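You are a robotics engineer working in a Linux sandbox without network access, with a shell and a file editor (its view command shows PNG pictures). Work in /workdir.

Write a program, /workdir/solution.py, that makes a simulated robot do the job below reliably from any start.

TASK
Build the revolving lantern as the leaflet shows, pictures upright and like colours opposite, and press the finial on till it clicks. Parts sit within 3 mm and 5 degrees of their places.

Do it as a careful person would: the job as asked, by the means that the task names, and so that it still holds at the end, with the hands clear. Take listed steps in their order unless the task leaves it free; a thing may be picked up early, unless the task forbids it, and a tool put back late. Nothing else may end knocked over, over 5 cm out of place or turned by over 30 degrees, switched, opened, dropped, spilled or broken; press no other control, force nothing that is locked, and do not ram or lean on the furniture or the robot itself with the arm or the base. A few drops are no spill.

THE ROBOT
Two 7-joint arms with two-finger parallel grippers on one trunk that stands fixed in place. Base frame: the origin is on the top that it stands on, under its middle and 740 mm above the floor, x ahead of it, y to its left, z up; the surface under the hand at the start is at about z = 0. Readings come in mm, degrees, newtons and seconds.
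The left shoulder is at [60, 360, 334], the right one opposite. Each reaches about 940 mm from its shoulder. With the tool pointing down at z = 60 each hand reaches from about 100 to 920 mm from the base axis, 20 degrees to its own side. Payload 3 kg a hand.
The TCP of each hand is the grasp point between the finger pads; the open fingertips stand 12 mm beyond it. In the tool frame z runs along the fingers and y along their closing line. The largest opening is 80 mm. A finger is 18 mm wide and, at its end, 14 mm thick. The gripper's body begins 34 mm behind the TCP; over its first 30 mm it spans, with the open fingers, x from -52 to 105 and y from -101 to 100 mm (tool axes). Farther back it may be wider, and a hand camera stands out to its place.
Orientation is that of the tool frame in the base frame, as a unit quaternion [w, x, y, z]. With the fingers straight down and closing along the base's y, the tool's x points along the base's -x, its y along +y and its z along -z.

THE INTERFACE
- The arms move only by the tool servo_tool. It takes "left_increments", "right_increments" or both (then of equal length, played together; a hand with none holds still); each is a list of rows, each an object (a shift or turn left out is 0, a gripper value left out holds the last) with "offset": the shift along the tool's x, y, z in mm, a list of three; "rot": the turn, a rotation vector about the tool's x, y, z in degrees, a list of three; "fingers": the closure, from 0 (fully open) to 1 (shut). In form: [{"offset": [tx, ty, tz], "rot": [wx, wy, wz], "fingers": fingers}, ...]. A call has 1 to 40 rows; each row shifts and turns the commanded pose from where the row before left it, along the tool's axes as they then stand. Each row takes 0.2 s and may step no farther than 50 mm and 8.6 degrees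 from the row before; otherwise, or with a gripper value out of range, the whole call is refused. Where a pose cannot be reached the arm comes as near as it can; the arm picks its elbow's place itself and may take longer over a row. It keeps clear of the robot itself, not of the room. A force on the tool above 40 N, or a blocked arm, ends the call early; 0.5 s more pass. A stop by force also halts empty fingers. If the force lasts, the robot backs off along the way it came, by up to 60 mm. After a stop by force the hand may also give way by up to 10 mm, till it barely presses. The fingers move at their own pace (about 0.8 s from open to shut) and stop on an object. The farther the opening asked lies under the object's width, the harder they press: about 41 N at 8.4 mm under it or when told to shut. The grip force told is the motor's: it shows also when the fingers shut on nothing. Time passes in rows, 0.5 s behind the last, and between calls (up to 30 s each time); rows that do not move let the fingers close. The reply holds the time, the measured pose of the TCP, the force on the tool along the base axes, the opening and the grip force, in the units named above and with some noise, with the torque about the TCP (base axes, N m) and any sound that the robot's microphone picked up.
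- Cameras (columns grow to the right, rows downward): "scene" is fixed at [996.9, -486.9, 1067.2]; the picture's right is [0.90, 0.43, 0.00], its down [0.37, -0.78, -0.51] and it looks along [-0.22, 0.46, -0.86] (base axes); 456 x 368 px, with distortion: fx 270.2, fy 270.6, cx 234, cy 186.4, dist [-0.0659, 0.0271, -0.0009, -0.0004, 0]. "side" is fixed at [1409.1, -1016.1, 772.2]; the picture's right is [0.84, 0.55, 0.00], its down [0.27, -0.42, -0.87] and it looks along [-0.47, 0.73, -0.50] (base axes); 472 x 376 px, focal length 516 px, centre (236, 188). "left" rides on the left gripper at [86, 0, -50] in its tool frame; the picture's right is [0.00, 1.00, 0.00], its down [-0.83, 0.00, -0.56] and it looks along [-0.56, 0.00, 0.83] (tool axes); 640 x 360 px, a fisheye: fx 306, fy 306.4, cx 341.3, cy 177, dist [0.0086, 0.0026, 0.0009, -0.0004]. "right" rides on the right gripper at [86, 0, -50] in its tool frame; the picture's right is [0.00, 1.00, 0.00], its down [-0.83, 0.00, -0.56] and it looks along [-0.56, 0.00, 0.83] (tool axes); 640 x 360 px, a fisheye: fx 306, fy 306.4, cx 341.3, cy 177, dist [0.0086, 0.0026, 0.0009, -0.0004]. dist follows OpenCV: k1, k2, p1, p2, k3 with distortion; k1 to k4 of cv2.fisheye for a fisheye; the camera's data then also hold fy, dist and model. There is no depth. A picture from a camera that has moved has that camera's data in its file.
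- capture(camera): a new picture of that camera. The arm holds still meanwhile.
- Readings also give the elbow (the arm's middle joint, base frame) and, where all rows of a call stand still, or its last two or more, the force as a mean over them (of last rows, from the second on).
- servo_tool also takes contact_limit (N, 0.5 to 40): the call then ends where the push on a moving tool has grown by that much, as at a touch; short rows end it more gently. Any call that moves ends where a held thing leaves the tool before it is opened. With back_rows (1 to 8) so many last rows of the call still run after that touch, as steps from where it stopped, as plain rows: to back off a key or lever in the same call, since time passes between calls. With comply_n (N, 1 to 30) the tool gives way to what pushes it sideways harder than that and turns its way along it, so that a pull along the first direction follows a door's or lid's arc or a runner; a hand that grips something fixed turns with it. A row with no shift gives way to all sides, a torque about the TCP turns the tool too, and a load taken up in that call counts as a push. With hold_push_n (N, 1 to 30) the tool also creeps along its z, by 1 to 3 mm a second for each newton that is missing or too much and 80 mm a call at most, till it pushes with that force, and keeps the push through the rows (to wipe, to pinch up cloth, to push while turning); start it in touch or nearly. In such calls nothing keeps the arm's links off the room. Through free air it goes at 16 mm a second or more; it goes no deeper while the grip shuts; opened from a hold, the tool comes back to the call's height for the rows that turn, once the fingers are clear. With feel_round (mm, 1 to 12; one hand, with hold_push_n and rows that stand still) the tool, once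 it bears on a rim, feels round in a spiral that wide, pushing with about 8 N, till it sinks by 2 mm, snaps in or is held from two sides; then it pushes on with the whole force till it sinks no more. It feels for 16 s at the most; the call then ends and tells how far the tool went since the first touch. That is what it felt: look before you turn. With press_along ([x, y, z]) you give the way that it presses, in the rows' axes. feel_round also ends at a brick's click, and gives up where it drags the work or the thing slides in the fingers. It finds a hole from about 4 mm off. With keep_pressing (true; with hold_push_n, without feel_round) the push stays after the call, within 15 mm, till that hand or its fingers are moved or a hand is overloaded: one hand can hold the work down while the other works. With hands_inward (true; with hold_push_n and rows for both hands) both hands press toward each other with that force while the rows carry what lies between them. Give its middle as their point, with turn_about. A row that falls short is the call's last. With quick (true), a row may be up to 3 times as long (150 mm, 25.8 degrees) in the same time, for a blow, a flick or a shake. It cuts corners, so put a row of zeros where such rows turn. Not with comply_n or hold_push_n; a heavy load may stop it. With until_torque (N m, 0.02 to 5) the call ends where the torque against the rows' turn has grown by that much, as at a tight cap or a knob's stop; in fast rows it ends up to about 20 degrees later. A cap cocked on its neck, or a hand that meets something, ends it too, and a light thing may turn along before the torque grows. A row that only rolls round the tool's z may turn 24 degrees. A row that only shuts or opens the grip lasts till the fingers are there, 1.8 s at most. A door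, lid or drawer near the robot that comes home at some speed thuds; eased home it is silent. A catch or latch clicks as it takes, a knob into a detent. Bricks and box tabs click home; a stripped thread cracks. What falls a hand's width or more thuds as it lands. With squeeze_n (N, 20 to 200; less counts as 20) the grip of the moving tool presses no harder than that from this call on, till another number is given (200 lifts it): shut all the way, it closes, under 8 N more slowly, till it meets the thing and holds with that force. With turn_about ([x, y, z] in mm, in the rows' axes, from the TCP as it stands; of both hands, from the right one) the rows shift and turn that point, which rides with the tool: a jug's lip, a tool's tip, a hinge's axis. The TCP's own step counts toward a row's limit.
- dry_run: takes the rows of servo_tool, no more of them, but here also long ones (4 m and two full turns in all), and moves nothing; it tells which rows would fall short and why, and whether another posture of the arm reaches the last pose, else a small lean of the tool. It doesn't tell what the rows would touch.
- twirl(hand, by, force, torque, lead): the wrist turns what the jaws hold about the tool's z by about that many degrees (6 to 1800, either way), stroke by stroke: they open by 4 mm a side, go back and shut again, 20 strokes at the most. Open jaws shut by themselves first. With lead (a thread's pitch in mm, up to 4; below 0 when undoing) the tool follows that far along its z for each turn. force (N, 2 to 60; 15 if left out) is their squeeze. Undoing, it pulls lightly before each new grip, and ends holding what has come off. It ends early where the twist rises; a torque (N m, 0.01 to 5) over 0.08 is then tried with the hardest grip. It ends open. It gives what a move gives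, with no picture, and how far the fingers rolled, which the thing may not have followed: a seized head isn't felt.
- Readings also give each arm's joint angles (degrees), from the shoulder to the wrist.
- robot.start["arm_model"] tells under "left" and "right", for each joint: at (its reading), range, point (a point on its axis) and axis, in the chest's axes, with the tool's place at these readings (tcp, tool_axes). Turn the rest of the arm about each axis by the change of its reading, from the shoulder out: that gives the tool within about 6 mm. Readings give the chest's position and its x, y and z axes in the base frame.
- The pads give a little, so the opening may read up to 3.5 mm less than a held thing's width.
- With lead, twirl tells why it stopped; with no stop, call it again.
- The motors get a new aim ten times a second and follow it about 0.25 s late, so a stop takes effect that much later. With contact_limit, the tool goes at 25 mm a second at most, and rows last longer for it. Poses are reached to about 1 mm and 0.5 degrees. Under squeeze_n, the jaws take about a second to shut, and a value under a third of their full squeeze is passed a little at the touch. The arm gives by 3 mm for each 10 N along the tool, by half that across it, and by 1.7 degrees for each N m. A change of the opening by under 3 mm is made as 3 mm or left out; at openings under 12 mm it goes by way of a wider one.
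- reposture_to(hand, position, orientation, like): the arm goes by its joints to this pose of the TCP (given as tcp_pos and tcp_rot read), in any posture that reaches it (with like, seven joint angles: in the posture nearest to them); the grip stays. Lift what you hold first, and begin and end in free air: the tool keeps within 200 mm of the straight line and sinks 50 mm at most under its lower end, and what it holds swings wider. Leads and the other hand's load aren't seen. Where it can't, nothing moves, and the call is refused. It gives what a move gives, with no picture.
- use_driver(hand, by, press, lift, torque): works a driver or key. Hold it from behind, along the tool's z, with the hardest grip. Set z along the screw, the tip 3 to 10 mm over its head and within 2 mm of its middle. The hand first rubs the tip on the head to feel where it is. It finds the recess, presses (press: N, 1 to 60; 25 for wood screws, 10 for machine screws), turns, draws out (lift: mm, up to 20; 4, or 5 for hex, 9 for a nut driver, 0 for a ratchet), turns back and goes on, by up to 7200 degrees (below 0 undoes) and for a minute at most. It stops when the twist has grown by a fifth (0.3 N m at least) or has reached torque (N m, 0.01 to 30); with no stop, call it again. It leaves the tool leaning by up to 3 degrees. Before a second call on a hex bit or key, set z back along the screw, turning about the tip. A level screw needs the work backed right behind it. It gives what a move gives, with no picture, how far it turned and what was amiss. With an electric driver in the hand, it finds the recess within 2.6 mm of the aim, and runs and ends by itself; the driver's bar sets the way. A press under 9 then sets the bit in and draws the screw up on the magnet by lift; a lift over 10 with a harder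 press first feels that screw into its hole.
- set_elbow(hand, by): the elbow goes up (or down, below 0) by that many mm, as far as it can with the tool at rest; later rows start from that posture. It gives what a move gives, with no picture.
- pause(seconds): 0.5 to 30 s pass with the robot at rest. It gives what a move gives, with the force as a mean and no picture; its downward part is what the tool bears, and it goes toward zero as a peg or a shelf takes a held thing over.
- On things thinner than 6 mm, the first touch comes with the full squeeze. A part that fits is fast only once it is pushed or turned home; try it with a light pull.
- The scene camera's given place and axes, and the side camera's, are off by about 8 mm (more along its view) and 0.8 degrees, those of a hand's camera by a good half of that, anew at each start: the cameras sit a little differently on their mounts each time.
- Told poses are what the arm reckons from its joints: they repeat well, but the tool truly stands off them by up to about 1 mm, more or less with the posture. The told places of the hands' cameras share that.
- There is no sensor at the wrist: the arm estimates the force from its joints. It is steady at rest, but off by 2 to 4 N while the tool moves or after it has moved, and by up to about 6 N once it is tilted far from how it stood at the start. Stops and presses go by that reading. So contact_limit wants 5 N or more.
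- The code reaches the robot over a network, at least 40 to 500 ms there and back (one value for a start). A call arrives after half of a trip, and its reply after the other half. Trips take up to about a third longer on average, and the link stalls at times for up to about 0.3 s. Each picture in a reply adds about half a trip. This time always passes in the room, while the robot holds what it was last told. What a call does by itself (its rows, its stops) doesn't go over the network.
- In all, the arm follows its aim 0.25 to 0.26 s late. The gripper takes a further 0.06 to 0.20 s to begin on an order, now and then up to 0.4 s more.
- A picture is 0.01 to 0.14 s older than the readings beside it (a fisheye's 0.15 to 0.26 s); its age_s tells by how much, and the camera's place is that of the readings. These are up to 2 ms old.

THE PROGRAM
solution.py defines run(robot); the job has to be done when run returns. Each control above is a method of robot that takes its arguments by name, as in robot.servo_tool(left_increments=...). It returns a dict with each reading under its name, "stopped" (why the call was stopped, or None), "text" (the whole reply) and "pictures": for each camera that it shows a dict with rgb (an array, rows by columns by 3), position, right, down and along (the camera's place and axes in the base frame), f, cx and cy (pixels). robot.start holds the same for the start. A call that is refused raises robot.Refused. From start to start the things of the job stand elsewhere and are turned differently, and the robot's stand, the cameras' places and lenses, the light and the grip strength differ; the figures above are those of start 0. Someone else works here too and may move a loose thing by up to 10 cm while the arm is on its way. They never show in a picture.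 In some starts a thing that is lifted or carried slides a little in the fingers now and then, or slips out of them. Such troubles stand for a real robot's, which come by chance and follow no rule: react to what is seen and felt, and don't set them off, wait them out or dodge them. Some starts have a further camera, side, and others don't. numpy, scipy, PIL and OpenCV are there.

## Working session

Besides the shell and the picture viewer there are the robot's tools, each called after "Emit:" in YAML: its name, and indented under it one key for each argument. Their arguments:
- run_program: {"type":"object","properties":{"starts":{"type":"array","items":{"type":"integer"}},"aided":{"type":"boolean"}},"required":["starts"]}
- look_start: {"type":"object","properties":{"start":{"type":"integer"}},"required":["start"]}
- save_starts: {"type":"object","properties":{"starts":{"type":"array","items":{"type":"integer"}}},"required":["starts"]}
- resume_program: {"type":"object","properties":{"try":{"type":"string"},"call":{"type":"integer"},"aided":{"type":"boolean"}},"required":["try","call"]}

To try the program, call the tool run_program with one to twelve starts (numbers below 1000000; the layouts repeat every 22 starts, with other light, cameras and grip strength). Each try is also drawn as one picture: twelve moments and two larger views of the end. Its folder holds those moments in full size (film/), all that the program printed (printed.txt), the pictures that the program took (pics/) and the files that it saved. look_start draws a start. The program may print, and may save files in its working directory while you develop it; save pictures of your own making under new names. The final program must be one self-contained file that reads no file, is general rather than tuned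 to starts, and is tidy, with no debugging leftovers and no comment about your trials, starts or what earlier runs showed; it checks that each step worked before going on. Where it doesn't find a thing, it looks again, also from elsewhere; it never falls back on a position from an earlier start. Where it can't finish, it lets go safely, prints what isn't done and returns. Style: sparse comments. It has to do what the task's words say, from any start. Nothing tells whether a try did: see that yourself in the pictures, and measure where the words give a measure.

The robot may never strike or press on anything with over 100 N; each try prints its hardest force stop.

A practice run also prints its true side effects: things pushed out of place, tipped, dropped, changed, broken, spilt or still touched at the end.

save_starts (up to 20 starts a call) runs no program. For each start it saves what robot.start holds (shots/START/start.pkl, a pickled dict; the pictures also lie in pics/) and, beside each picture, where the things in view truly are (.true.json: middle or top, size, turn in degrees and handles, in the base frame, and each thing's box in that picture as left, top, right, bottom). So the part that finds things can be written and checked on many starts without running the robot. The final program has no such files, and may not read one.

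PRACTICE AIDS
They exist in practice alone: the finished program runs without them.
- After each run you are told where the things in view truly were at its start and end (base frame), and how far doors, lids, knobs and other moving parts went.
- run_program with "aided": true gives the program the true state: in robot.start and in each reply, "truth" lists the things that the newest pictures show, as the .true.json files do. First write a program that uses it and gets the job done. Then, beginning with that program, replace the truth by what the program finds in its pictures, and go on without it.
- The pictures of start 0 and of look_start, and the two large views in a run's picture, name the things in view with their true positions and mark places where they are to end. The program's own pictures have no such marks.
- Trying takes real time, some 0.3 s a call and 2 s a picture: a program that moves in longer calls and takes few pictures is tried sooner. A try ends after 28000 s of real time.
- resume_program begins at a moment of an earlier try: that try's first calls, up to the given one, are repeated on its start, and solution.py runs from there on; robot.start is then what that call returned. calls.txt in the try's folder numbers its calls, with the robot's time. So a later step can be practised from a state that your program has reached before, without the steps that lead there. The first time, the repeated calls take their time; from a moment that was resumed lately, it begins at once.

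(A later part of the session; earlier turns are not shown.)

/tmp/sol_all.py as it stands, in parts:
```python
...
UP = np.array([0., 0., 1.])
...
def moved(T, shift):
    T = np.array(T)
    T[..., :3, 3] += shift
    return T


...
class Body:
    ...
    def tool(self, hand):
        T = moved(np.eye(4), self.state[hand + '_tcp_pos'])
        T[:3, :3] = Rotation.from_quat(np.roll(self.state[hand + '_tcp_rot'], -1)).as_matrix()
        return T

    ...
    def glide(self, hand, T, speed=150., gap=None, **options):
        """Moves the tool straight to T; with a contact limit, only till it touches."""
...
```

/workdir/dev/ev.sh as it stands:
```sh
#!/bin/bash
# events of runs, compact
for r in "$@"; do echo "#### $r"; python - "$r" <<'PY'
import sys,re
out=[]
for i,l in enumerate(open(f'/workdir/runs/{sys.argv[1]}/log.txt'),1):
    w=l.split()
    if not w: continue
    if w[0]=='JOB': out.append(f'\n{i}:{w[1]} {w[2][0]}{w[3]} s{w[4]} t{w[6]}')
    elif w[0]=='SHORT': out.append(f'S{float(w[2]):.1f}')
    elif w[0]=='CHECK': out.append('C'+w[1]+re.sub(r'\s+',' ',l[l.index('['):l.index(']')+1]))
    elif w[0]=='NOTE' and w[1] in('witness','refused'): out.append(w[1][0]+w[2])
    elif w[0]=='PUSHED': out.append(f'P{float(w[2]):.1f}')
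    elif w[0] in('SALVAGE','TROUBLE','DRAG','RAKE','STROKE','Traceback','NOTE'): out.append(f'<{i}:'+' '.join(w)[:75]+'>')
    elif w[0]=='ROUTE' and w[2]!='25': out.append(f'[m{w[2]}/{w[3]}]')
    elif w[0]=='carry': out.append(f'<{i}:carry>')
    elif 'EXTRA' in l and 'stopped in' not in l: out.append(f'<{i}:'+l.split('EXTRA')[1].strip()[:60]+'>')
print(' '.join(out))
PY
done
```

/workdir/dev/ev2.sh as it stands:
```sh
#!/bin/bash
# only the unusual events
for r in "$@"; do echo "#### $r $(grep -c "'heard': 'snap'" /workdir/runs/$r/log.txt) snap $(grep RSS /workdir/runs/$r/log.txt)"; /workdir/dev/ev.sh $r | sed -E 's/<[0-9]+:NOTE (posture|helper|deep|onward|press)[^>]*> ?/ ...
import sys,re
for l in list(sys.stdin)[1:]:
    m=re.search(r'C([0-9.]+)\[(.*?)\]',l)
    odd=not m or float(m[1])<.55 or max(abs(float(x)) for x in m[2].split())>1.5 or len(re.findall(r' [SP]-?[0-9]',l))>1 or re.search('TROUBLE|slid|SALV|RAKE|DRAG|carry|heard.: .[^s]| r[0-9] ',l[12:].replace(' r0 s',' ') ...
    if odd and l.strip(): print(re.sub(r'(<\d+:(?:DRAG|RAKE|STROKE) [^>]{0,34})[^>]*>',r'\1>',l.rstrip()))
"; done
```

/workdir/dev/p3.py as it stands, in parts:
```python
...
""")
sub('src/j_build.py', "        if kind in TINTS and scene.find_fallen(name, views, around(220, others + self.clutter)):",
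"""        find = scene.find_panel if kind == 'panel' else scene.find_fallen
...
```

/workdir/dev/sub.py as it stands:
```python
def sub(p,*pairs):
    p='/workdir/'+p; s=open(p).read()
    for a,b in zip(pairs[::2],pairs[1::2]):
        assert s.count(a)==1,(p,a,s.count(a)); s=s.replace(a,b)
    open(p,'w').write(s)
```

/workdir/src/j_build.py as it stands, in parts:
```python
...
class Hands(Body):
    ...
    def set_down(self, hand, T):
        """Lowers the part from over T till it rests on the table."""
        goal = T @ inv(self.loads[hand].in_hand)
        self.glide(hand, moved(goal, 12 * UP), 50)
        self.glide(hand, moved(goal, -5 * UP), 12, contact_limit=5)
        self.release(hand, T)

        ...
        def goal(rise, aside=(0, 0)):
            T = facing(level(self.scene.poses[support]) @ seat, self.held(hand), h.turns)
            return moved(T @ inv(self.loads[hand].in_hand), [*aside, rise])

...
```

Emit:
run_program:
  starts: [157,162,163,164,165,166,167,168]
  aided: true

```text
start 157: the program ran to its end; ended at 1170 s after 704 calls; force stops 0; side effects: none; picture: runs/084_start157/film.png
truly, at the start (base frame, mm): lantern base middle [647.0, -55.0, 11.0], turned -116.0 degrees; lantern light middle [641.0, 100.0, 9.0], turned -115.0 degrees; spindle middle [733.0, 87.0, 47.0], turned 94.0 degrees; paper drum middle [860.0, 329.0, 36.0], turned 173.0 degrees; grooved post middle [730.0, 127.0, 73.0], turned 94.0 degrees; grooved post middle [727.0, 167.0, 73.0], turned 94.0 degrees; grooved post middle [725.0, 207.0, 73.0], turned 94.0 degrees; grooved post middle [722.0, 247.0, 73.0], turned 94.0 degrees; yellow lantern panel middle [886.0, 430.0, 63.0], turned 89.0 degrees; pink lantern panel middle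 [852.0, 431.0, 63.0], turned 89.0 degrees; yellow lantern panel middle [814.0, 431.0, 63.0], turned 89.0 degrees; pink lantern panel middle [776.0, 432.0, 63.0], turned 89.0 degrees; top frame middle [752.0, -344.0, 18.0], turned -176.0 degrees; lantern roof middle [842.0, -157.0, 31.0], turned -12.0 degrees; finial middle [834.0, 57.0, 9.0], turned -19.0 degrees; beater middle [405.0, -194.0, 63.0], turned -90.0 degrees
truly, at the end (base frame, mm): lantern base middle [648.0, -56.0, 11.0], turned -116.0 degrees; lantern light middle [648.0, -56.0, 27.0], turned -36.0 degrees; spindle middle [648.0, -56.0, 65.0], turned 108.0 degrees; paper drum middle [648.0, -56.0, 87.0], turned 118.0 degrees; grooved post middle [577.0, -80.0, 73.0], turned 64.0 degrees; grooved post middle [719.0, -32.0, 73.0], turned 64.0 degrees; grooved post middle [624.0, 15.0, 73.0], turned 63.0 degrees; grooved post middle [672.0, -127.0, 73.0], turned 64.0 degrees; yellow lantern panel middle [624.0, -104.0, 73.0], turned 154.0 degrees; pink lantern panel middle [600.0, -33.0, 73.0], turned 64.0 degrees; yellow lantern panel middle [672.0, -9.0, 73.0], turned -26.0 degrees; pink lantern panel middle [695.0, -79.0, 73.0], turned 64.0 degrees; top frame middle [648.0, -56.0, 134.0], turned -116.0 degrees; lantern roof middle [648.0, -56.0, 163.0], turned -26.0 degrees; finial middle [648.0, -56.0, 201.0], turned -41.0 degrees; xylophone leaflet middle [559.0, 380.0, 133.0], turned -90.0 degrees
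The lantern is built.

start 162: the program ran to its end; ended at 1207 s after 702 calls; force stops 0; side effects: none; picture: runs/084_start162/film.png
truly, at the start (base frame, mm): lantern base middle [622.0, 99.0, 11.0], turned -119.0 degrees; lantern light middle [808.0, 253.0, 9.0], turned 117.0 degrees; spindle middle [706.0, 237.0, 47.0], turned 86.0 degrees; paper drum middle [837.0, 93.0, 36.0], turned -167.0 degrees; grooved post middle [709.0, 277.0, 73.0], turned 86.0 degrees; grooved post middle [712.0, 317.0, 73.0], turned 86.0 degrees; grooved post middle [715.0, 357.0, 73.0], turned 86.0 degrees; grooved post middle [718.0, 397.0, 73.0], turned 86.0 degrees; yellow lantern panel middle [897.0, 400.0, 63.0], turned 92.0 degrees; pink lantern panel middle [863.0, 398.0, 63.0], turned 92.0 degrees; yellow lantern panel middle [825.0, 397.0, 63.0], turned 92.0 degrees; pink lantern panel middle [787.0, 395.0, 63.0], turned 92.0 degrees; top frame middle [779.0, -351.0, 14.0], turned 159.0 degrees; lantern roof middle [796.0, -88.0, 31.0], turned 95.0 degrees; finial middle [749.0, 46.0, 9.0], turned 131.0 degrees; beater middle [405.0, -94.0, 63.0], turned -90.0 degrees
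truly, at the end (base frame, mm): lantern base middle [622.0, 99.0, 11.0], turned -120.0 degrees; lantern light middle [623.0, 99.0, 27.0], turned 73.0 degrees; spindle middle [623.0, 99.0, 65.0], turned -168.0 degrees; paper drum middle [623.0, 98.0, 87.0], turned 136.0 degrees; grooved post middle [550.0, 79.0, 73.0], turned 60.0 degrees; grooved post middle [642.0, 26.0, 73.0], turned 60.0 degrees; grooved post middle [602.0, 171.0, 73.0], turned -29.0 degrees; grooved post middle [695.0, 119.0, 73.0], turned 60.0 degrees; yellow lantern panel middle [596.0, 52.0, 73.0], turned -30.0 degrees; pink lantern panel middle [668.0, 72.0, 73.0], turned 61.0 degrees; yellow lantern panel middle [649.0, 145.0, 73.0], turned -30.0 degrees; pink lantern panel middle [576.0, 125.0, 73.0], turned 61.0 degrees; top frame middle [623.0, 99.0, 134.0], turned 150.0 degrees; lantern roof middle [624.0, 99.0, 163.0], turned 60.0 degrees; finial middle [624.0, 99.0, 201.0], turned 75.0 degrees; xylophone leaflet middle [559.0, 480.0, 133.0], turned -90.0 degrees
The lantern is built.

start 163: the program ran to its end; ended at 1496 s after 813 calls; force stops 0; side effects: none; picture: runs/084_start163/film.png
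truly, at the start (base frame, mm): lantern base middle [701.0, -13.0, 11.0], turned 84.0 degrees; lantern light middle [891.0, 448.0, 9.0], turned -101.0 degrees; spindle middle [736.0, 113.0, 47.0], turned 99.0 degrees; paper drum middle [866.0, 14.0, 36.0], turned 85.0 degrees; grooved post middle [729.0, 153.0, 73.0], turned 99.0 degrees; grooved post middle [722.0, 192.0, 73.0], turned 99.0 degrees; grooved post middle [716.0, 232.0, 73.0], turned 99.0 degrees; grooved post middle [709.0, 271.0, 73.0], turned 99.0 degrees; yellow lantern panel middle [818.0, 427.0, 63.0], turned 94.0 degrees; pink lantern panel middle [784.0, 424.0, 63.0], turned 94.0 degrees; yellow lantern panel middle [746.0, 422.0, 63.0], turned 94.0 degrees; pink lantern panel middle [708.0, 419.0, 63.0], turned 94.0 degrees; top frame middle [795.0, -424.0, 15.0], turned -60.0 degrees; lantern roof middle [747.0, -178.0, 31.0], turned 94.0 degrees; finial middle [903.0, -174.0, 9.0], turned 35.0 degrees; lantern leaflet middle [551.0, -380.0, 133.0], turned 90.0 degrees
truly, at the end (base frame, mm): lantern base middle [702.0, -14.0, 11.0], turned 84.0 degrees; lantern light middle [703.0, -14.0, 27.0], turned -110.0 degrees; paper drum middle [702.0, -14.0, 87.0], turned 35.0 degrees; grooved post middle [644.0, -62.0, 73.0], turned 85.0 degrees; grooved post middle [750.0, -72.0, 73.0], turned -6.0 degrees; grooved post middle [760.0, 33.0, 73.0], turned 84.0 degrees; grooved post middle [654.0, 44.0, 73.0], turned 84.0 degrees; yellow lantern panel middle [649.0, -10.0, 73.0], turned 85.0 degrees; pink lantern panel middle [698.0, -68.0, 73.0], turned -6.0 degrees; yellow lantern panel middle [755.0, -20.0, 73.0], turned -95.0 degrees; pink lantern panel middle [707.0, 39.0, 73.0],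 turned -6.0 degrees; top frame middle [702.0, -14.0, 134.0], turned -96.0 degrees; lantern roof middle [702.0, -15.0, 163.0], turned 84.0 degrees; finial middle [702.0, -15.0, 201.0], turned -140.0 degrees; lantern leaflet middle [551.0, -380.0, 133.0], turned 90.0 degrees; xylophone leaflet middle [559.0, 380.0, 133.0], turned -90.0 degrees
The lantern is built.

start 164: the program ran to its end; ended at 1252 s after 719 calls; force stops 0; side effects: none; picture: runs/084_start164/film.png
truly, at the start (base frame, mm): lantern base middle [670.0, -1.0, 11.0], turned -83.0 degrees; lantern light middle [829.0, 327.0, 9.0], turned 37.0 degrees; spindle middle [709.0, 134.0, 47.0], turned 83.0 degrees; paper drum middle [837.0, 229.0, 36.0], turned -146.0 degrees; grooved post middle [714.0, 173.0, 73.0], turned 83.0 degrees; grooved post middle [719.0, 213.0, 73.0], turned 83.0 degrees; grooved post middle [724.0, 253.0, 73.0], turned 83.0 degrees; grooved post middle [729.0, 292.0, 73.0], turned 83.0 degrees; yellow lantern panel middle [873.0, 449.0, 63.0], turned 103.0 degrees; pink lantern panel middle [840.0, 442.0, 63.0], turned 103.0 degrees; yellow lantern panel middle [803.0, 433.0, 63.0], turned 103.0 degrees; pink lantern panel middle [766.0, 425.0, 63.0], turned 103.0 degrees; top frame middle [838.0, -428.0, 14.0], turned -94.0 degrees; lantern roof middle [743.0, -201.0, 31.0], turned 89.0 degrees; finial middle [900.0, -238.0, 9.0], turned 71.0 degrees; beater middle [405.0, -194.0, 63.0], turned -90.0 degrees
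truly, at the end (base frame, mm): lantern base middle [670.0, 0.0, 11.0], turned -82.0 degrees; lantern light middle [669.0, 0.0, 27.0], turned 150.0 degrees; spindle middle [669.0, 0.0, 65.0], turned 54.0 degrees; paper drum middle [669.0, 0.0, 87.0], turned 164.0 degrees; grooved post middle [729.0, -46.0, 73.0], turned 98.0 degrees; grooved post middle [715.0, 59.0, 73.0], turned 98.0 degrees; grooved post middle [624.0, -61.0, 73.0], turned 98.0 degrees; grooved post middle [610.0, 45.0, 73.0], turned 99.0 degrees; yellow lantern panel middle [722.0, 6.0, 73.0], turned 98.0 degrees; pink lantern panel middle [677.0, -54.0, 73.0], turned 8.0 degrees; yellow lantern panel middle [617.0, -7.0, 73.0], turned 98.0 degrees; pink lantern panel middle [662.0, 52.0, 73.0], turned 8.0 degrees; top frame middle [670.0, 0.0, 134.0], turned -82.0 degrees; lantern roof middle [671.0, -1.0, 163.0], turned 98.0 degrees; finial middle [671.0, -1.0, 201.0], turned -97.0 degrees; xylophone leaflet middle [559.0, 380.0, 133.0], turned -90.0 degrees
The lantern is built.

start 165: the program ran to its end; ended at 1256 s after 735 calls; force stops 0; side effects: none; picture: runs/084_start165/film.png
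truly, at the start (base frame, mm): lantern base middle [700.0, -3.0, 11.0], turned 83.0 degrees; lantern light middle [890.0, 178.0, 9.0], turned -149.0 degrees; spindle middle [780.0, 156.0, 47.0], turned 99.0 degrees; paper drum middle [882.0, 291.0, 36.0], turned 148.0 degrees; grooved post middle [774.0, 196.0, 73.0], turned 99.0 degrees; grooved post middle [768.0, 235.0, 73.0], turned 99.0 degrees; grooved post middle [762.0, 275.0, 73.0], turned 99.0 degrees; grooved post middle [756.0, 314.0, 73.0], turned 99.0 degrees; yellow lantern panel middle [831.0, 402.0, 63.0], turned 90.0 degrees; pink lantern panel middle [797.0, 402.0, 63.0], turned 90.0 degrees; yellow lantern panel middle [759.0, 403.0, 63.0], turned 90.0 degrees; pink lantern panel middle [721.0, 403.0, 63.0], turned 90.0 degrees; top frame middle [795.0, -473.0, 13.0], turned 22.0 degrees; lantern roof middle [748.0, -184.0, 31.0], turned 91.0 degrees; finial middle [572.0, 96.0, 9.0], turned -172.0 degrees; beater middle [405.0, -194.0, 63.0], turned -90.0 degrees
truly, at the end (base frame, mm): lantern base middle [700.0, -5.0, 11.0], turned 82.0 degrees; lantern light middle [700.0, -6.0, 27.0], turned -111.0 degrees; spindle middle [700.0, -6.0, 65.0], turned 142.0 degrees; paper drum middle [700.0, -5.0, 87.0], turned -113.0 degrees; grooved post middle [654.0, 55.0, 73.0], turned 82.0 degrees; grooved post middle [760.0, 41.0, 73.0], turned 82.0 degrees; grooved post middle [746.0, -65.0, 73.0], turned 172.0 degrees; grooved post middle [640.0, -50.0, 73.0], turned 82.0 degrees; yellow lantern panel middle [707.0, 48.0, 73.0], turned -8.0 degrees; pink lantern panel middle [752.0, -12.0, 73.0], turned -97.0 degrees; yellow lantern panel middle [693.0, -58.0, 73.0], turned -8.0 degrees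; pink lantern panel middle [647.0, 2.0, 73.0], turned 82.0 degrees; top frame middle [700.0, -5.0, 134.0], turned 82.0 degrees; lantern roof middle [700.0, -6.0, 163.0], turned 172.0 degrees; finial middle [700.0, -6.0, 201.0], turned -83.0 degrees; xylophone leaflet middle [559.0, 380.0, 133.0], turned -90.0 degrees
The lantern is built.

start 166: the program ran to its end; ended at 981 s after 649 calls; force stops 0; side effects: none; picture: runs/084_start166/film.png
truly, at the start (base frame, mm): lantern base middle [629.0, -18.0, 11.0], turned -173.0 degrees; lantern light middle [839.0, 212.0, 9.0], turned -17.0 degrees; spindle middle [748.0, 125.0, 47.0], turned 95.0 degrees; paper drum middle [802.0, 28.0, 36.0], turned -88.0 degrees; grooved post middle [744.0, 164.0, 73.0], turned 95.0 degrees; grooved post middle [741.0, 204.0, 73.0], turned 95.0 degrees; grooved post middle [737.0, 244.0, 73.0], turned 95.0 degrees; grooved post middle [733.0, 284.0, 73.0], turned 95.0 degrees; yellow lantern panel middle [825.0, 415.0, 63.0], turned 77.0 degrees; pink lantern panel middle [793.0, 423.0, 63.0], turned 77.0 degrees; yellow lantern panel middle [756.0, 432.0, 63.0], turned 77.0 degrees; pink lantern panel middle [719.0, 441.0, 63.0], turned 77.0 degrees; top frame middle [807.0, -346.0, 18.0], turned -172.0 degrees; lantern roof middle [770.0, -184.0, 31.0], turned 89.0 degrees; finial middle [876.0, 89.0, 9.0], turned 126.0 degrees; lantern leaflet middle [556.0, -367.0, 133.0], turned 92.0 degrees
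truly, at the end (base frame, mm): lantern base middle [631.0, -17.0, 11.0], turned -173.0 degrees; lantern light middle [631.0, -18.0, 27.0], turned -43.0 degrees; spindle middle [631.0, -17.0, 65.0], turned 85.0 degrees; paper drum middle [631.0, -18.0, 87.0], turned -50.0 degrees; grooved post middle [690.0, -64.0, 73.0], turned 7.0 degrees; grooved post middle [584.0, -77.0, 73.0], turned 7.0 degrees; grooved post middle [677.0, 41.0, 73.0], turned 96.0 degrees; grooved post middle [572.0, 29.0, 73.0], turned 7.0 degrees; yellow lantern panel middle [683.0, -12.0, 73.0], turned 97.0 degrees; pink lantern panel middle [637.0, -71.0, 73.0], turned 7.0 degrees; yellow lantern panel middle [578.0, -24.0, 73.0], turned 97.0 degrees; pink lantern panel middle [624.0, 35.0, 73.0], turned -173.0 degrees; top frame middle [631.0, -18.0, 134.0], turned -173.0 degrees; lantern roof middle [631.0, -18.0, 163.0], turned 97.0 degrees; finial middle [631.0, -18.0, 201.0], turned -173.0 degrees; xylophone leaflet middle [559.0, 380.0, 133.0], turned -90.0 degrees
The lantern is built.

start 167: the program ran to its end; ended at 1260 s after 708 calls; force stops 0; side effects: none; picture: runs/084_start167/film.png
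truly, at the start (base frame, mm): lantern base middle [606.0, -115.0, 11.0], turned 62.0 degrees; lantern light middle [845.0, 192.0, 9.0], turned -132.0 degrees; spindle middle [719.0, 45.0, 47.0], turned 94.0 degrees; paper drum middle [863.0, 95.0, 36.0], turned -94.0 degrees; grooved post middle [716.0, 85.0, 73.0], turned 94.0 degrees; grooved post middle [714.0, 125.0, 73.0], turned 94.0 degrees; grooved post middle [711.0, 165.0, 73.0], turned 94.0 degrees; grooved post middle [708.0, 205.0, 73.0], turned 94.0 degrees; yellow lantern panel middle [813.0, 296.0, 63.0], turned 69.0 degrees; pink lantern panel middle [781.0, 308.0, 63.0], turned 69.0 degrees; yellow lantern panel middle [746.0, 321.0, 63.0], turned 69.0 degrees; pink lantern panel middle [710.0, 335.0, 63.0], turned 69.0 degrees; top frame middle [821.0, -358.0, 14.0], turned -20.0 degrees; lantern roof middle [822.0, -137.0, 31.0], turned 159.0 degrees; finial middle [696.0, -416.0, 9.0], turned 19.0 degrees; gift box leaflet middle [551.0, 720.0, 133.0], turned 90.0 degrees
truly, at the end (base frame, mm): lantern base middle [607.0, -115.0, 11.0], turned 63.0 degrees; lantern light middle [607.0, -114.0, 27.0], turned -132.0 degrees; spindle middle [607.0, -114.0, 65.0], turned 89.0 degrees; paper drum middle [607.0, -115.0, 87.0], turned -165.0 degrees; grooved post middle [629.0, -186.0, 73.0], turned -27.0 degrees; grooved post middle [535.0, -137.0, 73.0], turned -28.0 degrees; grooved post middle [584.0, -43.0, 73.0], turned 63.0 degrees; grooved post middle [678.0, -92.0, 73.0], turned 63.0 degrees; yellow lantern panel middle [583.0, -162.0, 73.0], turned -27.0 degrees; pink lantern panel middle [559.0, -90.0, 73.0], turned 63.0 degrees; yellow lantern panel middle [631.0, -67.0, 73.0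], turned 153.0 degrees; pink lantern panel middle [654.0, -140.0, 73.0], turned 63.0 degrees; top frame middle [607.0, -114.0, 134.0], turned -27.0 degrees; lantern roof middle [607.0, -115.0, 163.0], turned 153.0 degrees; finial middle [607.0, -115.0, 201.0], turned -24.0 degrees; lantern leaflet middle [539.0, -478.0, 133.0], turned 89.0 degrees
The lantern is built.

start 168: the program ran to its end; ended at 1611 s after 825 calls; force stops 0; side effects: none; picture: runs/084_start168/film.png
truly, at the start (base frame, mm): lantern base middle [738.0, -70.0, 11.0], turned -3.0 degrees; lantern light middle [899.0, 125.0, 9.0], turned -176.0 degrees; spindle middle [735.0, 72.0, 47.0], turned 94.0 degrees; paper drum middle [891.0, 211.0, 36.0], turned 44.0 degrees; grooved post middle [732.0, 112.0, 73.0], turned 94.0 degrees; grooved post middle [729.0, 152.0, 73.0], turned 94.0 degrees; grooved post middle [727.0, 192.0, 73.0], turned 94.0 degrees; grooved post middle [724.0, 232.0, 73.0], turned 94.0 degrees; yellow lantern panel middle [813.0, 330.0, 63.0], turned 85.0 degrees; pink lantern panel middle [779.0, 333.0, 63.0], turned 85.0 degrees; yellow lantern panel middle [742.0, 336.0, 63.0], turned 85.0 degrees; pink lantern panel middle [704.0, 339.0, 63.0], turned 85.0 degrees; top frame middle [797.0, -463.0, 14.0], turned 86.0 degrees; lantern roof middle [801.0, -244.0, 31.0], turned 81.0 degrees; finial middle [880.0, -140.0, 9.0], turned -35.0 degrees; gift box leaflet middle [551.0, 770.0, 133.0], turned 90.0 degrees
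truly, at the end (base frame, mm): lantern base middle [697.0, -55.0, 11.0], turned -11.0 degrees; lantern light middle [696.0, -56.0, 27.0], turned 86.0 degrees; spindle middle [696.0, -56.0, 65.0], turned 20.0 degrees; paper drum middle [696.0, -56.0, 87.0], turned -42.0 degrees; grooved post middle [739.0, -118.0, 73.0], turned 79.0 degrees; grooved post middle [635.0, -97.0, 73.0], turned 80.0 degrees; grooved post middle [655.0, 7.0, 73.0], turned 78.0 degrees; grooved post middle [759.0, -14.0, 73.0], turned -101.0 degrees; yellow lantern panel middle [687.0, -108.0, 73.0], turned -11.0 degrees; pink lantern panel middle [644.0, -45.0, 73.0], turned 79.0 degrees; yellow lantern panel middle [707.0, -4.0, 73.0], turned 169.0 degrees; pink lantern panel middle [749.0, -66.0, 73.0], turned 78.0 degrees; top frame middle [697.0, -55.0, 134.0], turned -101.0 degrees; lantern roof middle [697.0, -55.0, 163.0], turned 79.0 degrees; finial middle [697.0, -55.0, 201.0], turned 63.0 degrees; lantern leaflet middle [557.0, -431.0, 133.0], turned 95.0 degrees
The lantern is built.
```

```bash
cd /workdir; bash dev/ev2.sh 084_start{157,162,163,164,165,166,167,168} | cut -c1-420 | grep -vE "^[0-9]+:[a-z#0-9]+ [lr][0-9] s[0-9.]+ t-?[0-9]+ w[0-9.]+ S-?[0-9.]+ C[0-9.]+\[[^]]*\]( <[0-9]+:(carry|DRAG)[^>]*>)*$"; for s in 157 162 163 164 165 166 167 168; do echo "## $s"; grep -E "^(TWIST|SQUARE|JOB frame)" runs/084_start$s/log.txt | sed -n '/SQUARE/,/JOB frame/p' | cut -c1-120 | awk '/TWIST/{if(!f){print; f=1}; l=$0; next} /JOB/{getline; print "  end", l; next} {printf "%s %s t%s; ", $2,$3,$4}'; awk '/^SQUARE/{s=1} /^JOB frame/{s=0} s && /servo . \{.contact/{getline; print "     ", $0}' runs/084_start$s/log.txt | grep -oE "F\[[^]]*\]|g[0-9.]+" | tr '\n' ' '; echo; done
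```

```text
#### 084_start157 1 snap RSS 667 cpu 332
917:panel#0 l1 s0.62 t0 w0.34 <1019:NOTE slid [ 0.1 0.4 -5.3]> S-6.1 C0.62[-0.27 0.52 -0.32]
1579:roof r0 s0.84 t-10 w0.37 S1.0 C0.67[-0.22 -0.24 0.11] <1681:carry> <1881:carry> <1882:carry> <2083:TROUBLE the finial is not where it was> <2201:carry>
#### 084_start162 1 snap RSS 795 cpu 307
<76:carry> <77:carry>
1386:panel#2 l3 s0.91 t0 <1421:TROUBLE the panel could not be reached>
1777:frame r0 s0.92 t0 w0.44 <1820:NOTE slid [-1.2 0.4 -8.8]> S-0.6 C0.77[ 0.19 -0.42 -0.21]
#### 084_start163 1 snap RSS 793 cpu 300
<75:RAKE finial 0.11508582698055933 ('right> <96:STROKE 0.2570514220632242 0.2235581917436> w0.47 S0.3 C0.67[-0.44 -0.53 0.23] <211:RAKE light 0.10441425097716507 ('left',> <233:STROKE 0.2160880440957239 0.1767785166984> w0.51 S-0.0 C0.61[-0.31 0.01 -0.04]
1447:panel#2 l2 s0.88 t20 <1482:TROUBLE the panel could not be reached>
#### 084_start164 1 snap RSS 715 cpu 285
#### 084_start165 1 snap RSS 737 cpu 298
<77:carry> <78:carry> <274:RAKE light 0.2069782339845695 ('left', > <299:STROKE 0.3173677662312017 0.2890837153900> w0.41 S0.0 C0.58[-0.43 -0.2 0.04]
1362:panel#1 l2 s0.79 t20 w0.34 <1474:NOTE slid [-0.2 -1.9 -7.4]> S-8.3 C0.67[ 0.05 -0.25 -0.45]
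1912:roof r0 s0.94 t0 S0.3 C0.58[-0.23 0.45 0.22] <2002:carry> <2003:carry>
#### 084_start166 1 snap RSS 660 cpu 247
#### 084_start167 1 snap RSS 260 cpu 254
1180:panel#0 l1 s0.9 t-5 w0.57 <1243:NOTE slid [ 1. -0.1 -14.2]> S-0.3 C0.72[ 0.86 -0.45 -0.37]
1618:frame r0 s0.96 t0 <1633:TROUBLE the frame slipped out of the fingers>
#### 084_start168 1 snap RSS 651 cpu 323
<77:carry> <274:RAKE light 0.04388250145398133 ('left',> <298:STROKE 0.13531806904505264 0.090692896542> w0.25 S0.1 C0.49[-0.03 -0.05 0.06]
1344:panel#3 l3 s0.54 t30 w0.5 <1453:NOTE slid [-0.1 -0.6 -5.5]> S-5.8 C0.78[-0.45 -0.17 -0.03]
2113:frame r0 s0.93 t0 <2131:TROUBLE the frame slipped out of the fingers>
## 157
left 0.99 t0; TWIST [648.0, -56.0] -116.0 [((-1, -1), -1, 0), ((-1, 1), -1, 0), ((1, -1), 0, 0), ((1, 1), 0, 0)]
left 0.99 t0; right 0.97 t0; right 0.98 t0;   end TWIST [648.0, -56.0] -116.0 [((-1, -1), -1, 0), ((-1, 1), -1, 0), ((1, -1), 0, 0), ((1, 1), 0, 0)]
F[1.1 0.3 1.9] g6.7 F[-0.4 -0.1  1.7] g6.7 F[-0.8 -1.9  0.7] g7.0 F[-0.7 -0.8  1.2] g6.7 
## 162
left 0.98 t0; TWIST [622.0, 99.0] -120.0 [((-1, -1), 1, 0), ((-1, 1), 0, 0), ((1, -1), 0, 0), ((1, 1), 1, 0)]
left 0.99 t0; left 0.98 t0; left 0.99 t0;   end TWIST [622.0, 99.0] -120.0 [((-1, -1), 1, 0), ((-1, 1), 0, 0), ((1, -1), 0, 0), ((1, 1), 1, 0)]
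F[ 1.4 -0.1  1.8] g6.8 F[ 0.1 -0.4  1.6] g6.9 F[-0.9  0.1  1.3] g6.8 F[ 1.  -0.3  1.7] g6.8 
## 163
left 0.98 t0; TWIST [702.0, -14.0] 84.0 [((-1, -1), 0, 0), ((-1, 1), 1, 0), ((1, -1), 2, 0), ((1, 1), 0, 0)]
left 0.99 t0; right 0.96 t0; left 0.95 t0;   end TWIST [702.0, -14.0] 84.0 [((-1, -1), 0, 0), ((-1, 1), 1, 0), ((1, -1), 2, 0), ((1, 1), 0, 0)]
F[ 0.3 -1.2  0.3] g7.0 F[-0.3 -0.1  0.5] g7.0 F[-1.1  0.6 -1.3] g7.0 F[ 0.5  1.  -0.4] g6.6 
## 164
left 0.99 t0; TWIST [670.0, -1.0] -82.0 [((-1, -1), -4, 0), ((-1, 1), -3, 0), ((1, -1), 0, 0), ((1, 1), 1, 0)]
left 0.98 t0; left 0.99 t0; right 0.96 t0;   end TWIST [670.0, -1.0] -82.0 [((-1, -1), 1, 0), ((-1, 1), 0, 0), ((1, -1), 0, 0), ((1, 1), 1, 0)]
F[ 0.1 -0.3 -1.4] g6.8 F[ 0.3  0.6 -2. ] g6.8 F[ 0.1  1.4 -0.1] g7.0 F[ 1.2 -1.2  1.6] g6.8 
## 165
left 0.98 t0; TWIST [700.0, -5.0] 82.0 [((-1, -1), 1, 0), ((-1, 1), 0, 0), ((1, -1), 0, 0), ((1, 1), 0, 0)]
left 0.99 t0; right 0.96 t0; left 0.96 t0;   end TWIST [700.0, -5.0] 82.0 [((-1, -1), 1, 0), ((-1, 1), 0, 0), ((1, -1), 0, 0), ((1, 1), 0, 0)]
F[-0.3  0.6 -1.4] g7.0 F[ 0.3  0.2 -2.2] g7.0 F[ 3.3 -1.1  1.3] g6.7 F[ 0.  -0.6 -0.9] g7.0 
## 166
left 0.99 t0; TWIST [630.0, -17.0] -173.0 [((-1, -1), -2, 0), ((-1, 1), 1, 0), ((1, -1), 0, 0), ((1, 1), -2, 0)]
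left 0.98 t0; left 0.99 t0; left 0.98 t0;   end TWIST [630.0, -17.0] -173.0 [((-1, -1), -1, 0), ((-1, 1), 1, 0), ((1, -1), 0, 0), ((1, 1), -1, 0)]
F[ 0.1 -0.2  1.1] g6.8 F[0.2 0.3 2.2] g6.8 F[0.  0.5 0.9] g7.2 F[ 1.4 -0.6  0.9] g6.8 
## 167
left 0.99 t0; TWIST [606.0, -115.0] 63.0 [((-1, -1), 0, 0), ((-1, 1), -1, 0), ((1, -1), -2, 0), ((1, 1), 0, 0)]
left 0.99 t0; right 0.98 t0; right 0.99 t0;   end TWIST [606.0, -115.0] 63.0 [((-1, -1), 0, 0), ((-1, 1), -1, 0), ((1, -1), -2, 0), ((1, 1), 0, 0)]
F[-0.5  0.6  1.8] g7.0 F[ 0.2 -1.2  1.3] g6.8 F[-1.4  0.3  4.8] g7.0 F[ 0.8 -1.6  1.8] g7.2 
## 168
right 0.9 t0; TWIST [697.0, -55.0] -11.0 [((-1, -1), 2, 0), ((-1, 1), -1, 0), ((1, -1), 0, 0), ((1, 1), 0, 0)]
right 0.98 t0; right 0.99 t0; right 0.98 t0;   end TWIST [697.0, -55.0] -11.0 [((-1, -1), 1, 0), ((-1, 1), -1, 0), ((1, -1), 0, 0), ((1, 1), 0, 0)]
F[-0.9 -0.4 -0.6] g6.9 F[-0.6 -1.6  0.7] g7.2 F[-1.4 -0.5  1.1] g6.9 F[-1.9 -1.1  1.4] g7.2 F[-1.1  2.2 -0.6] g19.6 F[-3.   0.5 -0.5] g41.6 
```

```bash
cd /workdir && for p in "162 1386 1445" "163 1447 1510"; do set -- $p; echo "## $1"; sed -n "$2,$3p" runs/084_start$1/log.txt | cut -c1-175 | grep -vE "repos|^ROUTE|^  view|pause|^TWIST" | awk '/^  fit/{ if ($6>0.55) print; next} {print}' | head -32; done; echo "## 157"; sed -n "1881,2090p" runs/084_start157/log.txt | cut -c1-175 | grep -vE "repos|^ROUTE|^  view|pause|^TWIST" | awk '/^  fit/{ if ($6>0.72) print; next} {print}' | tail -24
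```

```text
## 162
JOB panel#2 left 3 0.91 tilt 0
  [446 744.4] servo l  p[576.9 127.8 162.9] F[-1.  -0.2  0.2] M[ 0.12 -0.13 -0.16] g15.0  
  fit 757 panel stand v[100] share 0.81 d[ 0.23 -2.02 -0.    0.    0.   -0.17] at [804.07 396.94  -0.  ] yaw 92.3 lean 0.0
  fit 758 panel stand v[100] share 0.81 d[ 0.44 -1.99 -0.    0.    0.    5.84] at [804.08 396.94  -0.  ] yaw 92.3 lean 0.0
  fit 759 panel stand v[100] share 0.81 d[ 0.01 -2.07 -0.    0.    0.   -6.12] at [804.1  396.94  -0.  ] yaw 92.3 lean 0.0
  fit 760 panel stand v[100] share 0.80 d[ 0.22  1.97 -0.    0.    0.   -0.15] at [804.08 396.93  -0.  ] yaw 92.3 lean 0.0
  fit 761 panel stand v[100] share 0.81 d[ 0.24 -6.03 -0.    0.    0.   -0.16] at [804.08 396.94  -0.  ] yaw 92.3 lean 0.0
  fit 764 panel v[100] share 0.88 d[ 0.49  0.95 -0.    2.68  0.    0.12] at [784.62 396.64   8.04] yaw 92.4 lean 5.2
  fit 766 panel v[100] share 0.89 d[ 0.46  1.02 -0.    0.22 -0.    0.11] at [784.55 396.62   8.09] yaw 92.4 lean 5.2
  fit 767 panel v[100] share 0.57 d[1.22 0.03 0.   2.57 0.   0.18] at [789.51 397.57   8.  ] yaw 92.5 lean 2.6
  fit 771 panel v[100] share 0.56 d[ 1.06  0.36  0.   -2.26  0.    0.15] at [789.19 397.4    8.03] yaw 92.4 lean 2.7
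  fit 776 panel v[100] share 0.88 d[-0.17 -1.85 -0.    0.85  0.    0.07] at [783.44 395.93   7.84] yaw 92.4 lean 5.9
  [454 759.5] servo l  p[792.6 397.2 136.1] F[ 0.7 -0.1  0.9] M[-0.01 -0.08  0.05] g15.0  
  [455 761.0] servo l {'contact_limit': 8} p[793.9 397.  128. ] F[0.3 0.  1.7] M[ 0.07  0.   -0.12] g15.0 stopped in row 4 (left hand): the force on the tool changed by as muc
  [456 762.1] servo l  p[792.4 397.6 127.9] F[0.7 0.5 0.9] M[ 0.17  0.01 -0.08] g29.0  
TROUBLE the panel could not be reached
  [457 763.1] servo l  p[792.4 397.5 127.8] F[ 2.3 -0.2  0.5] M[ 0.2   0.23 -0.09] g41.0  
  [458 765.2] servo l  p[792.8 397.1 177.4] F[ 1.2  0.7 -0.3] M[ 0.04  0.13 -0.21] g41.0  
  fit 777 panel v[101, 102, 103] share 0.76 d[ 0.38  1.05 -0.    5.02  0.    0.13] at [784.53 396.53   8.  ] yaw 92.4 lean 5.0
  fit 778 panel v[101, 102, 103] share 0.75 d[ 0.33  0.98 -0.    7.47  0.    0.12] at [784.6  396.48   7.96] yaw 92.4 lean 5.0
  fit 779 panel v[101, 102, 103] share 0.76 d[ 0.4   1.12 -0.    2.56  0.    0.13] at [784.46 396.55   8.05] yaw 92.4 lean 5.1
  fit 780 panel v[101, 102, 103] share 0.26 d[ 0.66 -0.01  0.    6.73  0.   -0.17] at [785.57 396.86   8.  ] yaw 92.1 lean 1.7
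## 163
JOB panel#2 left 2 0.88 tilt 20
  [531 959.8] servo l  p[647.7 -10.  162.8] F[-1.  -0.6 -1. ] M[-0.08 -0.05 -0.01] g14.8  
  fit 713 panel stand v[122] share 0.93 d[ 0.32  0.46 -0.    0.    0.   -0.01] at [787.85 424.18  -0.  ] yaw 93.8 lean 0.0
  fit 714 panel stand v[122] share 0.93 d[ 0.26  0.48 -0.    0.    0.    5.97] at [787.85 424.18  -0.  ] yaw 93.8 lean 0.0
  fit 715 panel stand v[122] share 0.93 d[ 0.34  0.43 -0.    0.    0.   -6.01] at [787.84 424.16  -0.  ] yaw 93.8 lean 0.0
  fit 716 panel stand v[122] share 0.93 d[ 0.29  4.45 -0.    0.    0.   -0.01] at [787.85 424.16  -0.  ] yaw 93.8 lean 0.0
  fit 717 panel stand v[122] share 0.93 d[ 0.32 -3.54 -0.    0.    0.   -0.01] at [787.84 424.19  -0.  ] yaw 93.8 lean 0.0
  fit 722 panel v[122] share 0.86 d[ 0.52  0.27 -0.   -0.27 -0.    0.11] at [769.07 423.44   8.02] yaw 93.9 lean 4.7
  fit 725 panel v[122] share 0.76 d[ 0.8   0.03 -0.   -0.01 -0.    0.09] at [773.29 424.     8.  ] yaw 93.9 lean 2.5
  fit 727 panel v[122] share 0.72 d[ 0.8   0.22 -0.   -2.41 -0.    0.08] at [773.1  423.99   8.02] yaw 93.9 lean 2.6
  fit 732 panel v[122] share 0.79 d[ 0.54 -0.36  0.    1.51  0.   -0.01] at [765.71 423.24   7.97] yaw 93.8 lean 6.5
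  [539 973.3] servo l  p[776.4 424.3 137.6] F[-0.4 -1.6  0.8] M[-0.08 -0.04  0.2 ] g14.8  
  [540 975.0] servo l {'contact_limit': 8} p[777.2 423.6 129.8] F[-1. -1.  1.] M[-0.06 -0.08  0.26] g14.8 stopped in row 5 (left hand): the force on the tool changed by as muc
  [541 976.3] servo l  p[777.2 423.6 130. ] F[-0.9 -1.5  1.6] M[ 0.01 -0.07  0.18] g28.9  
TROUBLE the panel could not be reached
  [542 977.5] servo l  p[776.8 423.5 129.9] F[-1.  -1.4  0.9] M[ 0.05 -0.05  0.17] g41.0  
  [543 979.7] servo l  p[776.7 423.6 180. ] F[-0.3 -1.7 -0.2] M[0.04 0.02 0.12] g41.0  
  fit 733 panel v[123, 124, 125] share 0.80 d[-0.62  0.82 -0.    5.07 -0.    0.04] at [768.6  422.27   8.  ] yaw 93.8 lean 5.1
  fit 734 panel v[123, 124, 125] share 0.75 d[-0.78  0.56 -0.    7.43 -0.    0.09] at [768.88 422.12   7.98] yaw 93.9 lean 4.9
  fit 735 panel v[123, 124, 125] share 0.80 d[-0.6   0.9  -0.    2.62 -0.    0.03] at [768.52 422.28   8.04] yaw 93.8 lean 5.1
  fit 736 panel v[123, 124, 125] share 0.06 d[ 0.41 -0.15  0.    0.95  0.   -0.14] at [769.51 423.36   8.01] yaw 93.6 lean 4.0
  fit 737 panel v[123, 124, 125] share 0.79 d[-0.56  1.   -0.    0.17 -0.    0.02] at [768.43 422.32   8.09] yaw 93.8 lean 5.2
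  fit 738 panel v[123, 124, 125] share 0.56 d[-2.13  0.21 -0.    2.64 -0.   -0.03] at [773.3  421.06   8.  ] yaw 93.7 lean 2.6
  fit 739 panel v[123, 124, 125] share 0.36 d[-0.57 -0.28 -0.    4.74 -0.    0.46] at [773.69 422.66   8.01] yaw 94.2 lean 2.2
  fit 740 panel v[123, 124, 125] share 0.58 d[-1.96  0.36 -0.    0.22 -0.   -0.02] at [773.14 421.23   8.02] yaw 93.8 lean 2.7
  fit 741 panel v[123, 124, 125] share 0.09 d[-1.06 -0.32 -0.    2.22 -0.   -0.09] at [773.76 422.17   8.03] yaw 93.7 lean 2.8
  fit 742 panel v[123, 124, 125] share 0.58 d[-2.14  0.71 -0.   -2.09 -0.   -0.02] at [772.8  421.02   8.06] yaw 93.8 lean 2.9
  fit 743 panel v[123, 124, 125] share 0.79 d[ 0.3  -1.36 -0.    6.04 -0.    0.01] at [766.73 423.07   8.  ] yaw 93.8 lean 6.0
## 157
  [595 960.9] servo r  p[ 520.2 -469.8  439.9] F[-0.1  0.5 -0.5] M[ 0.05 -0.11 -0.05] g42.0  
  fit 1009 finial v[140] share 0.95 d[ 0.24 -0.56 -0.   -0.   -0.95 -0.44] at [673.15 108.43  13.48] yaw -77.8 lean 108.0
  fit 1010 finial v[140] share 0.95 d[ 0.33 -0.55 -0.   -0.   15.45 -0.41] at [673.13 108.47  13.38] yaw -77.6 lean 107.4
  fit 1023 finial v[140] share 0.77 d[ 0.78  0.62 -0.    0.   -1.37 43.16] at [672.29 108.99  13.43] yaw -77.6 lean 107.8
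  fit 1026 finial v[140] share 0.96 d[-4.75 -0.56 -0.   -0.   -0.94 -0.43] at [673.15 108.43  13.48] yaw -77.8 lean 108.1
  fit 1027 finial v[140] share 0.95 d[-4.66 -0.55 -0.   -0.   15.43 -0.43] at [673.12 108.49  13.38] yaw -77.6 lean 107.4
  fit 1043 finial v[140] share 0.95 d[ 0.23 -5.57 -0.   -0.   -0.91 -0.45] at [673.16 108.42  13.49] yaw -77.8 lean 108.1
  fit 1044 finial v[140] share 0.85 d[ 0.74 -5.4  -0.   -0.   12.07  0.15] at [673.02 108.71  12.82] yaw -77.2 lean 104.1
  fit 1045 finial v[140] share 0.91 d[ -3.66  -4.63  -0.    -0.    -0.36 -44.92] at [673.43 108.98  13.59] yaw -77.6 lean 108.7
  fit 1060 finial v[140] share 0.96 d[ 5.23 -0.56 -0.   -0.   -0.91 -0.38] at [673.16 108.42  13.49] yaw -77.7 lean 108.1
  fit 1077 finial v[140] share 0.96 d[ 0.24  4.43 -0.   -0.   -0.94 -0.46] at [673.16 108.42  13.49] yaw -77.8 lean 108.1
  fit 1078 finial v[140] share 0.95 d[ 0.33  4.43 -0.   -0.   15.5  -0.53] at [673.13 108.48  13.39] yaw -77.6 lean 107.5
  [603 978.7] servo r  p[670.2 119.5  41.5] F[-1.2  0.   0.5] M[ 0.06 -0.29  0.04] g42.0  
  [604 980.5] servo r {'contact_limit': 8} p[671.1 118.3  13.2] F[-1.2 -0.2  2.2] M[ 0.04 -0.17  0.15] g42.0  
  [605 981.7] servo r  p[670.7 118.8  13.2] F[-1.4 -0.8  2. ] M[ 0.05 -0.23  0.1 ] g19.6  
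  [606 983.2] servo r  p[670.5 118.9  38. ] F[-1.4 -0.7 -0.5] M[ 0.16 -0.25 -0.11] g19.6  
  [607 984.4] servo r  p[670.6 118.1  72.9] F[-0.7 -0.6 -0.4] M[ 0.1  -0.12  0.09] g19.6  
  [614 996.2] servo r  p[ 759.8 -211.5   27.4] F[-1.1 -1.1  2.8] M[ 0.15 -0.07  0.13] g19.3  
  [615 997.3] servo r {'contact_limit': 5} p[ 759.4 -210.5   27.1] F[-0.3 -0.8  0.9] M[ 0.05 -0.11  0.11] g19.3 stopped in row 2 (right hand): the force on the tool changed by
  [616 998.3] servo r  p[ 759.5 -210.5   26.9] F[-0.3 -1.   0.2] M[ 0.08 -0.12  0.1 ] g42.3  
  [617 999.7] servo r  p[ 760.2 -211.4   72.1] F[-1.  -0.4 -1.2] M[ 0.13 -0.1  -0.05] g42.3  
TROUBLE the finial is not where it was
  [620 1006.9] servo r  p[ 760.3 -211.4   72. ] F[-1.  -0.4 -1.2] M[ 0.14 -0.1  -0.05] g54.3  
  [621 1008.9] servo r  p[ 759.7 -211.3  121.6] F[-1.2  0.1 -1.1] M[ 0.04 -0.18 -0.13] g54.3  
```

```bash
cd /workdir && PYTHONPATH=dev python - <<'E'
from sub import sub
sub('src/j_build.py', """        self.glide(hand, moved(goal, -5 * UP), 12, contact_limit=5)
""", """        # The force reading may stop the tool in free air.
        for _ in range(3):
            if self.tool(hand)[2, 3] > goal[2, 3] + 2:
                self.glide(hand, moved(goal, -5 * UP), 12, contact_limit=5)
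""")
E
python dev/build.py dev/hooks.py dev/x3.py; cp -r src dev/src_085
```

```text
(no output)
```

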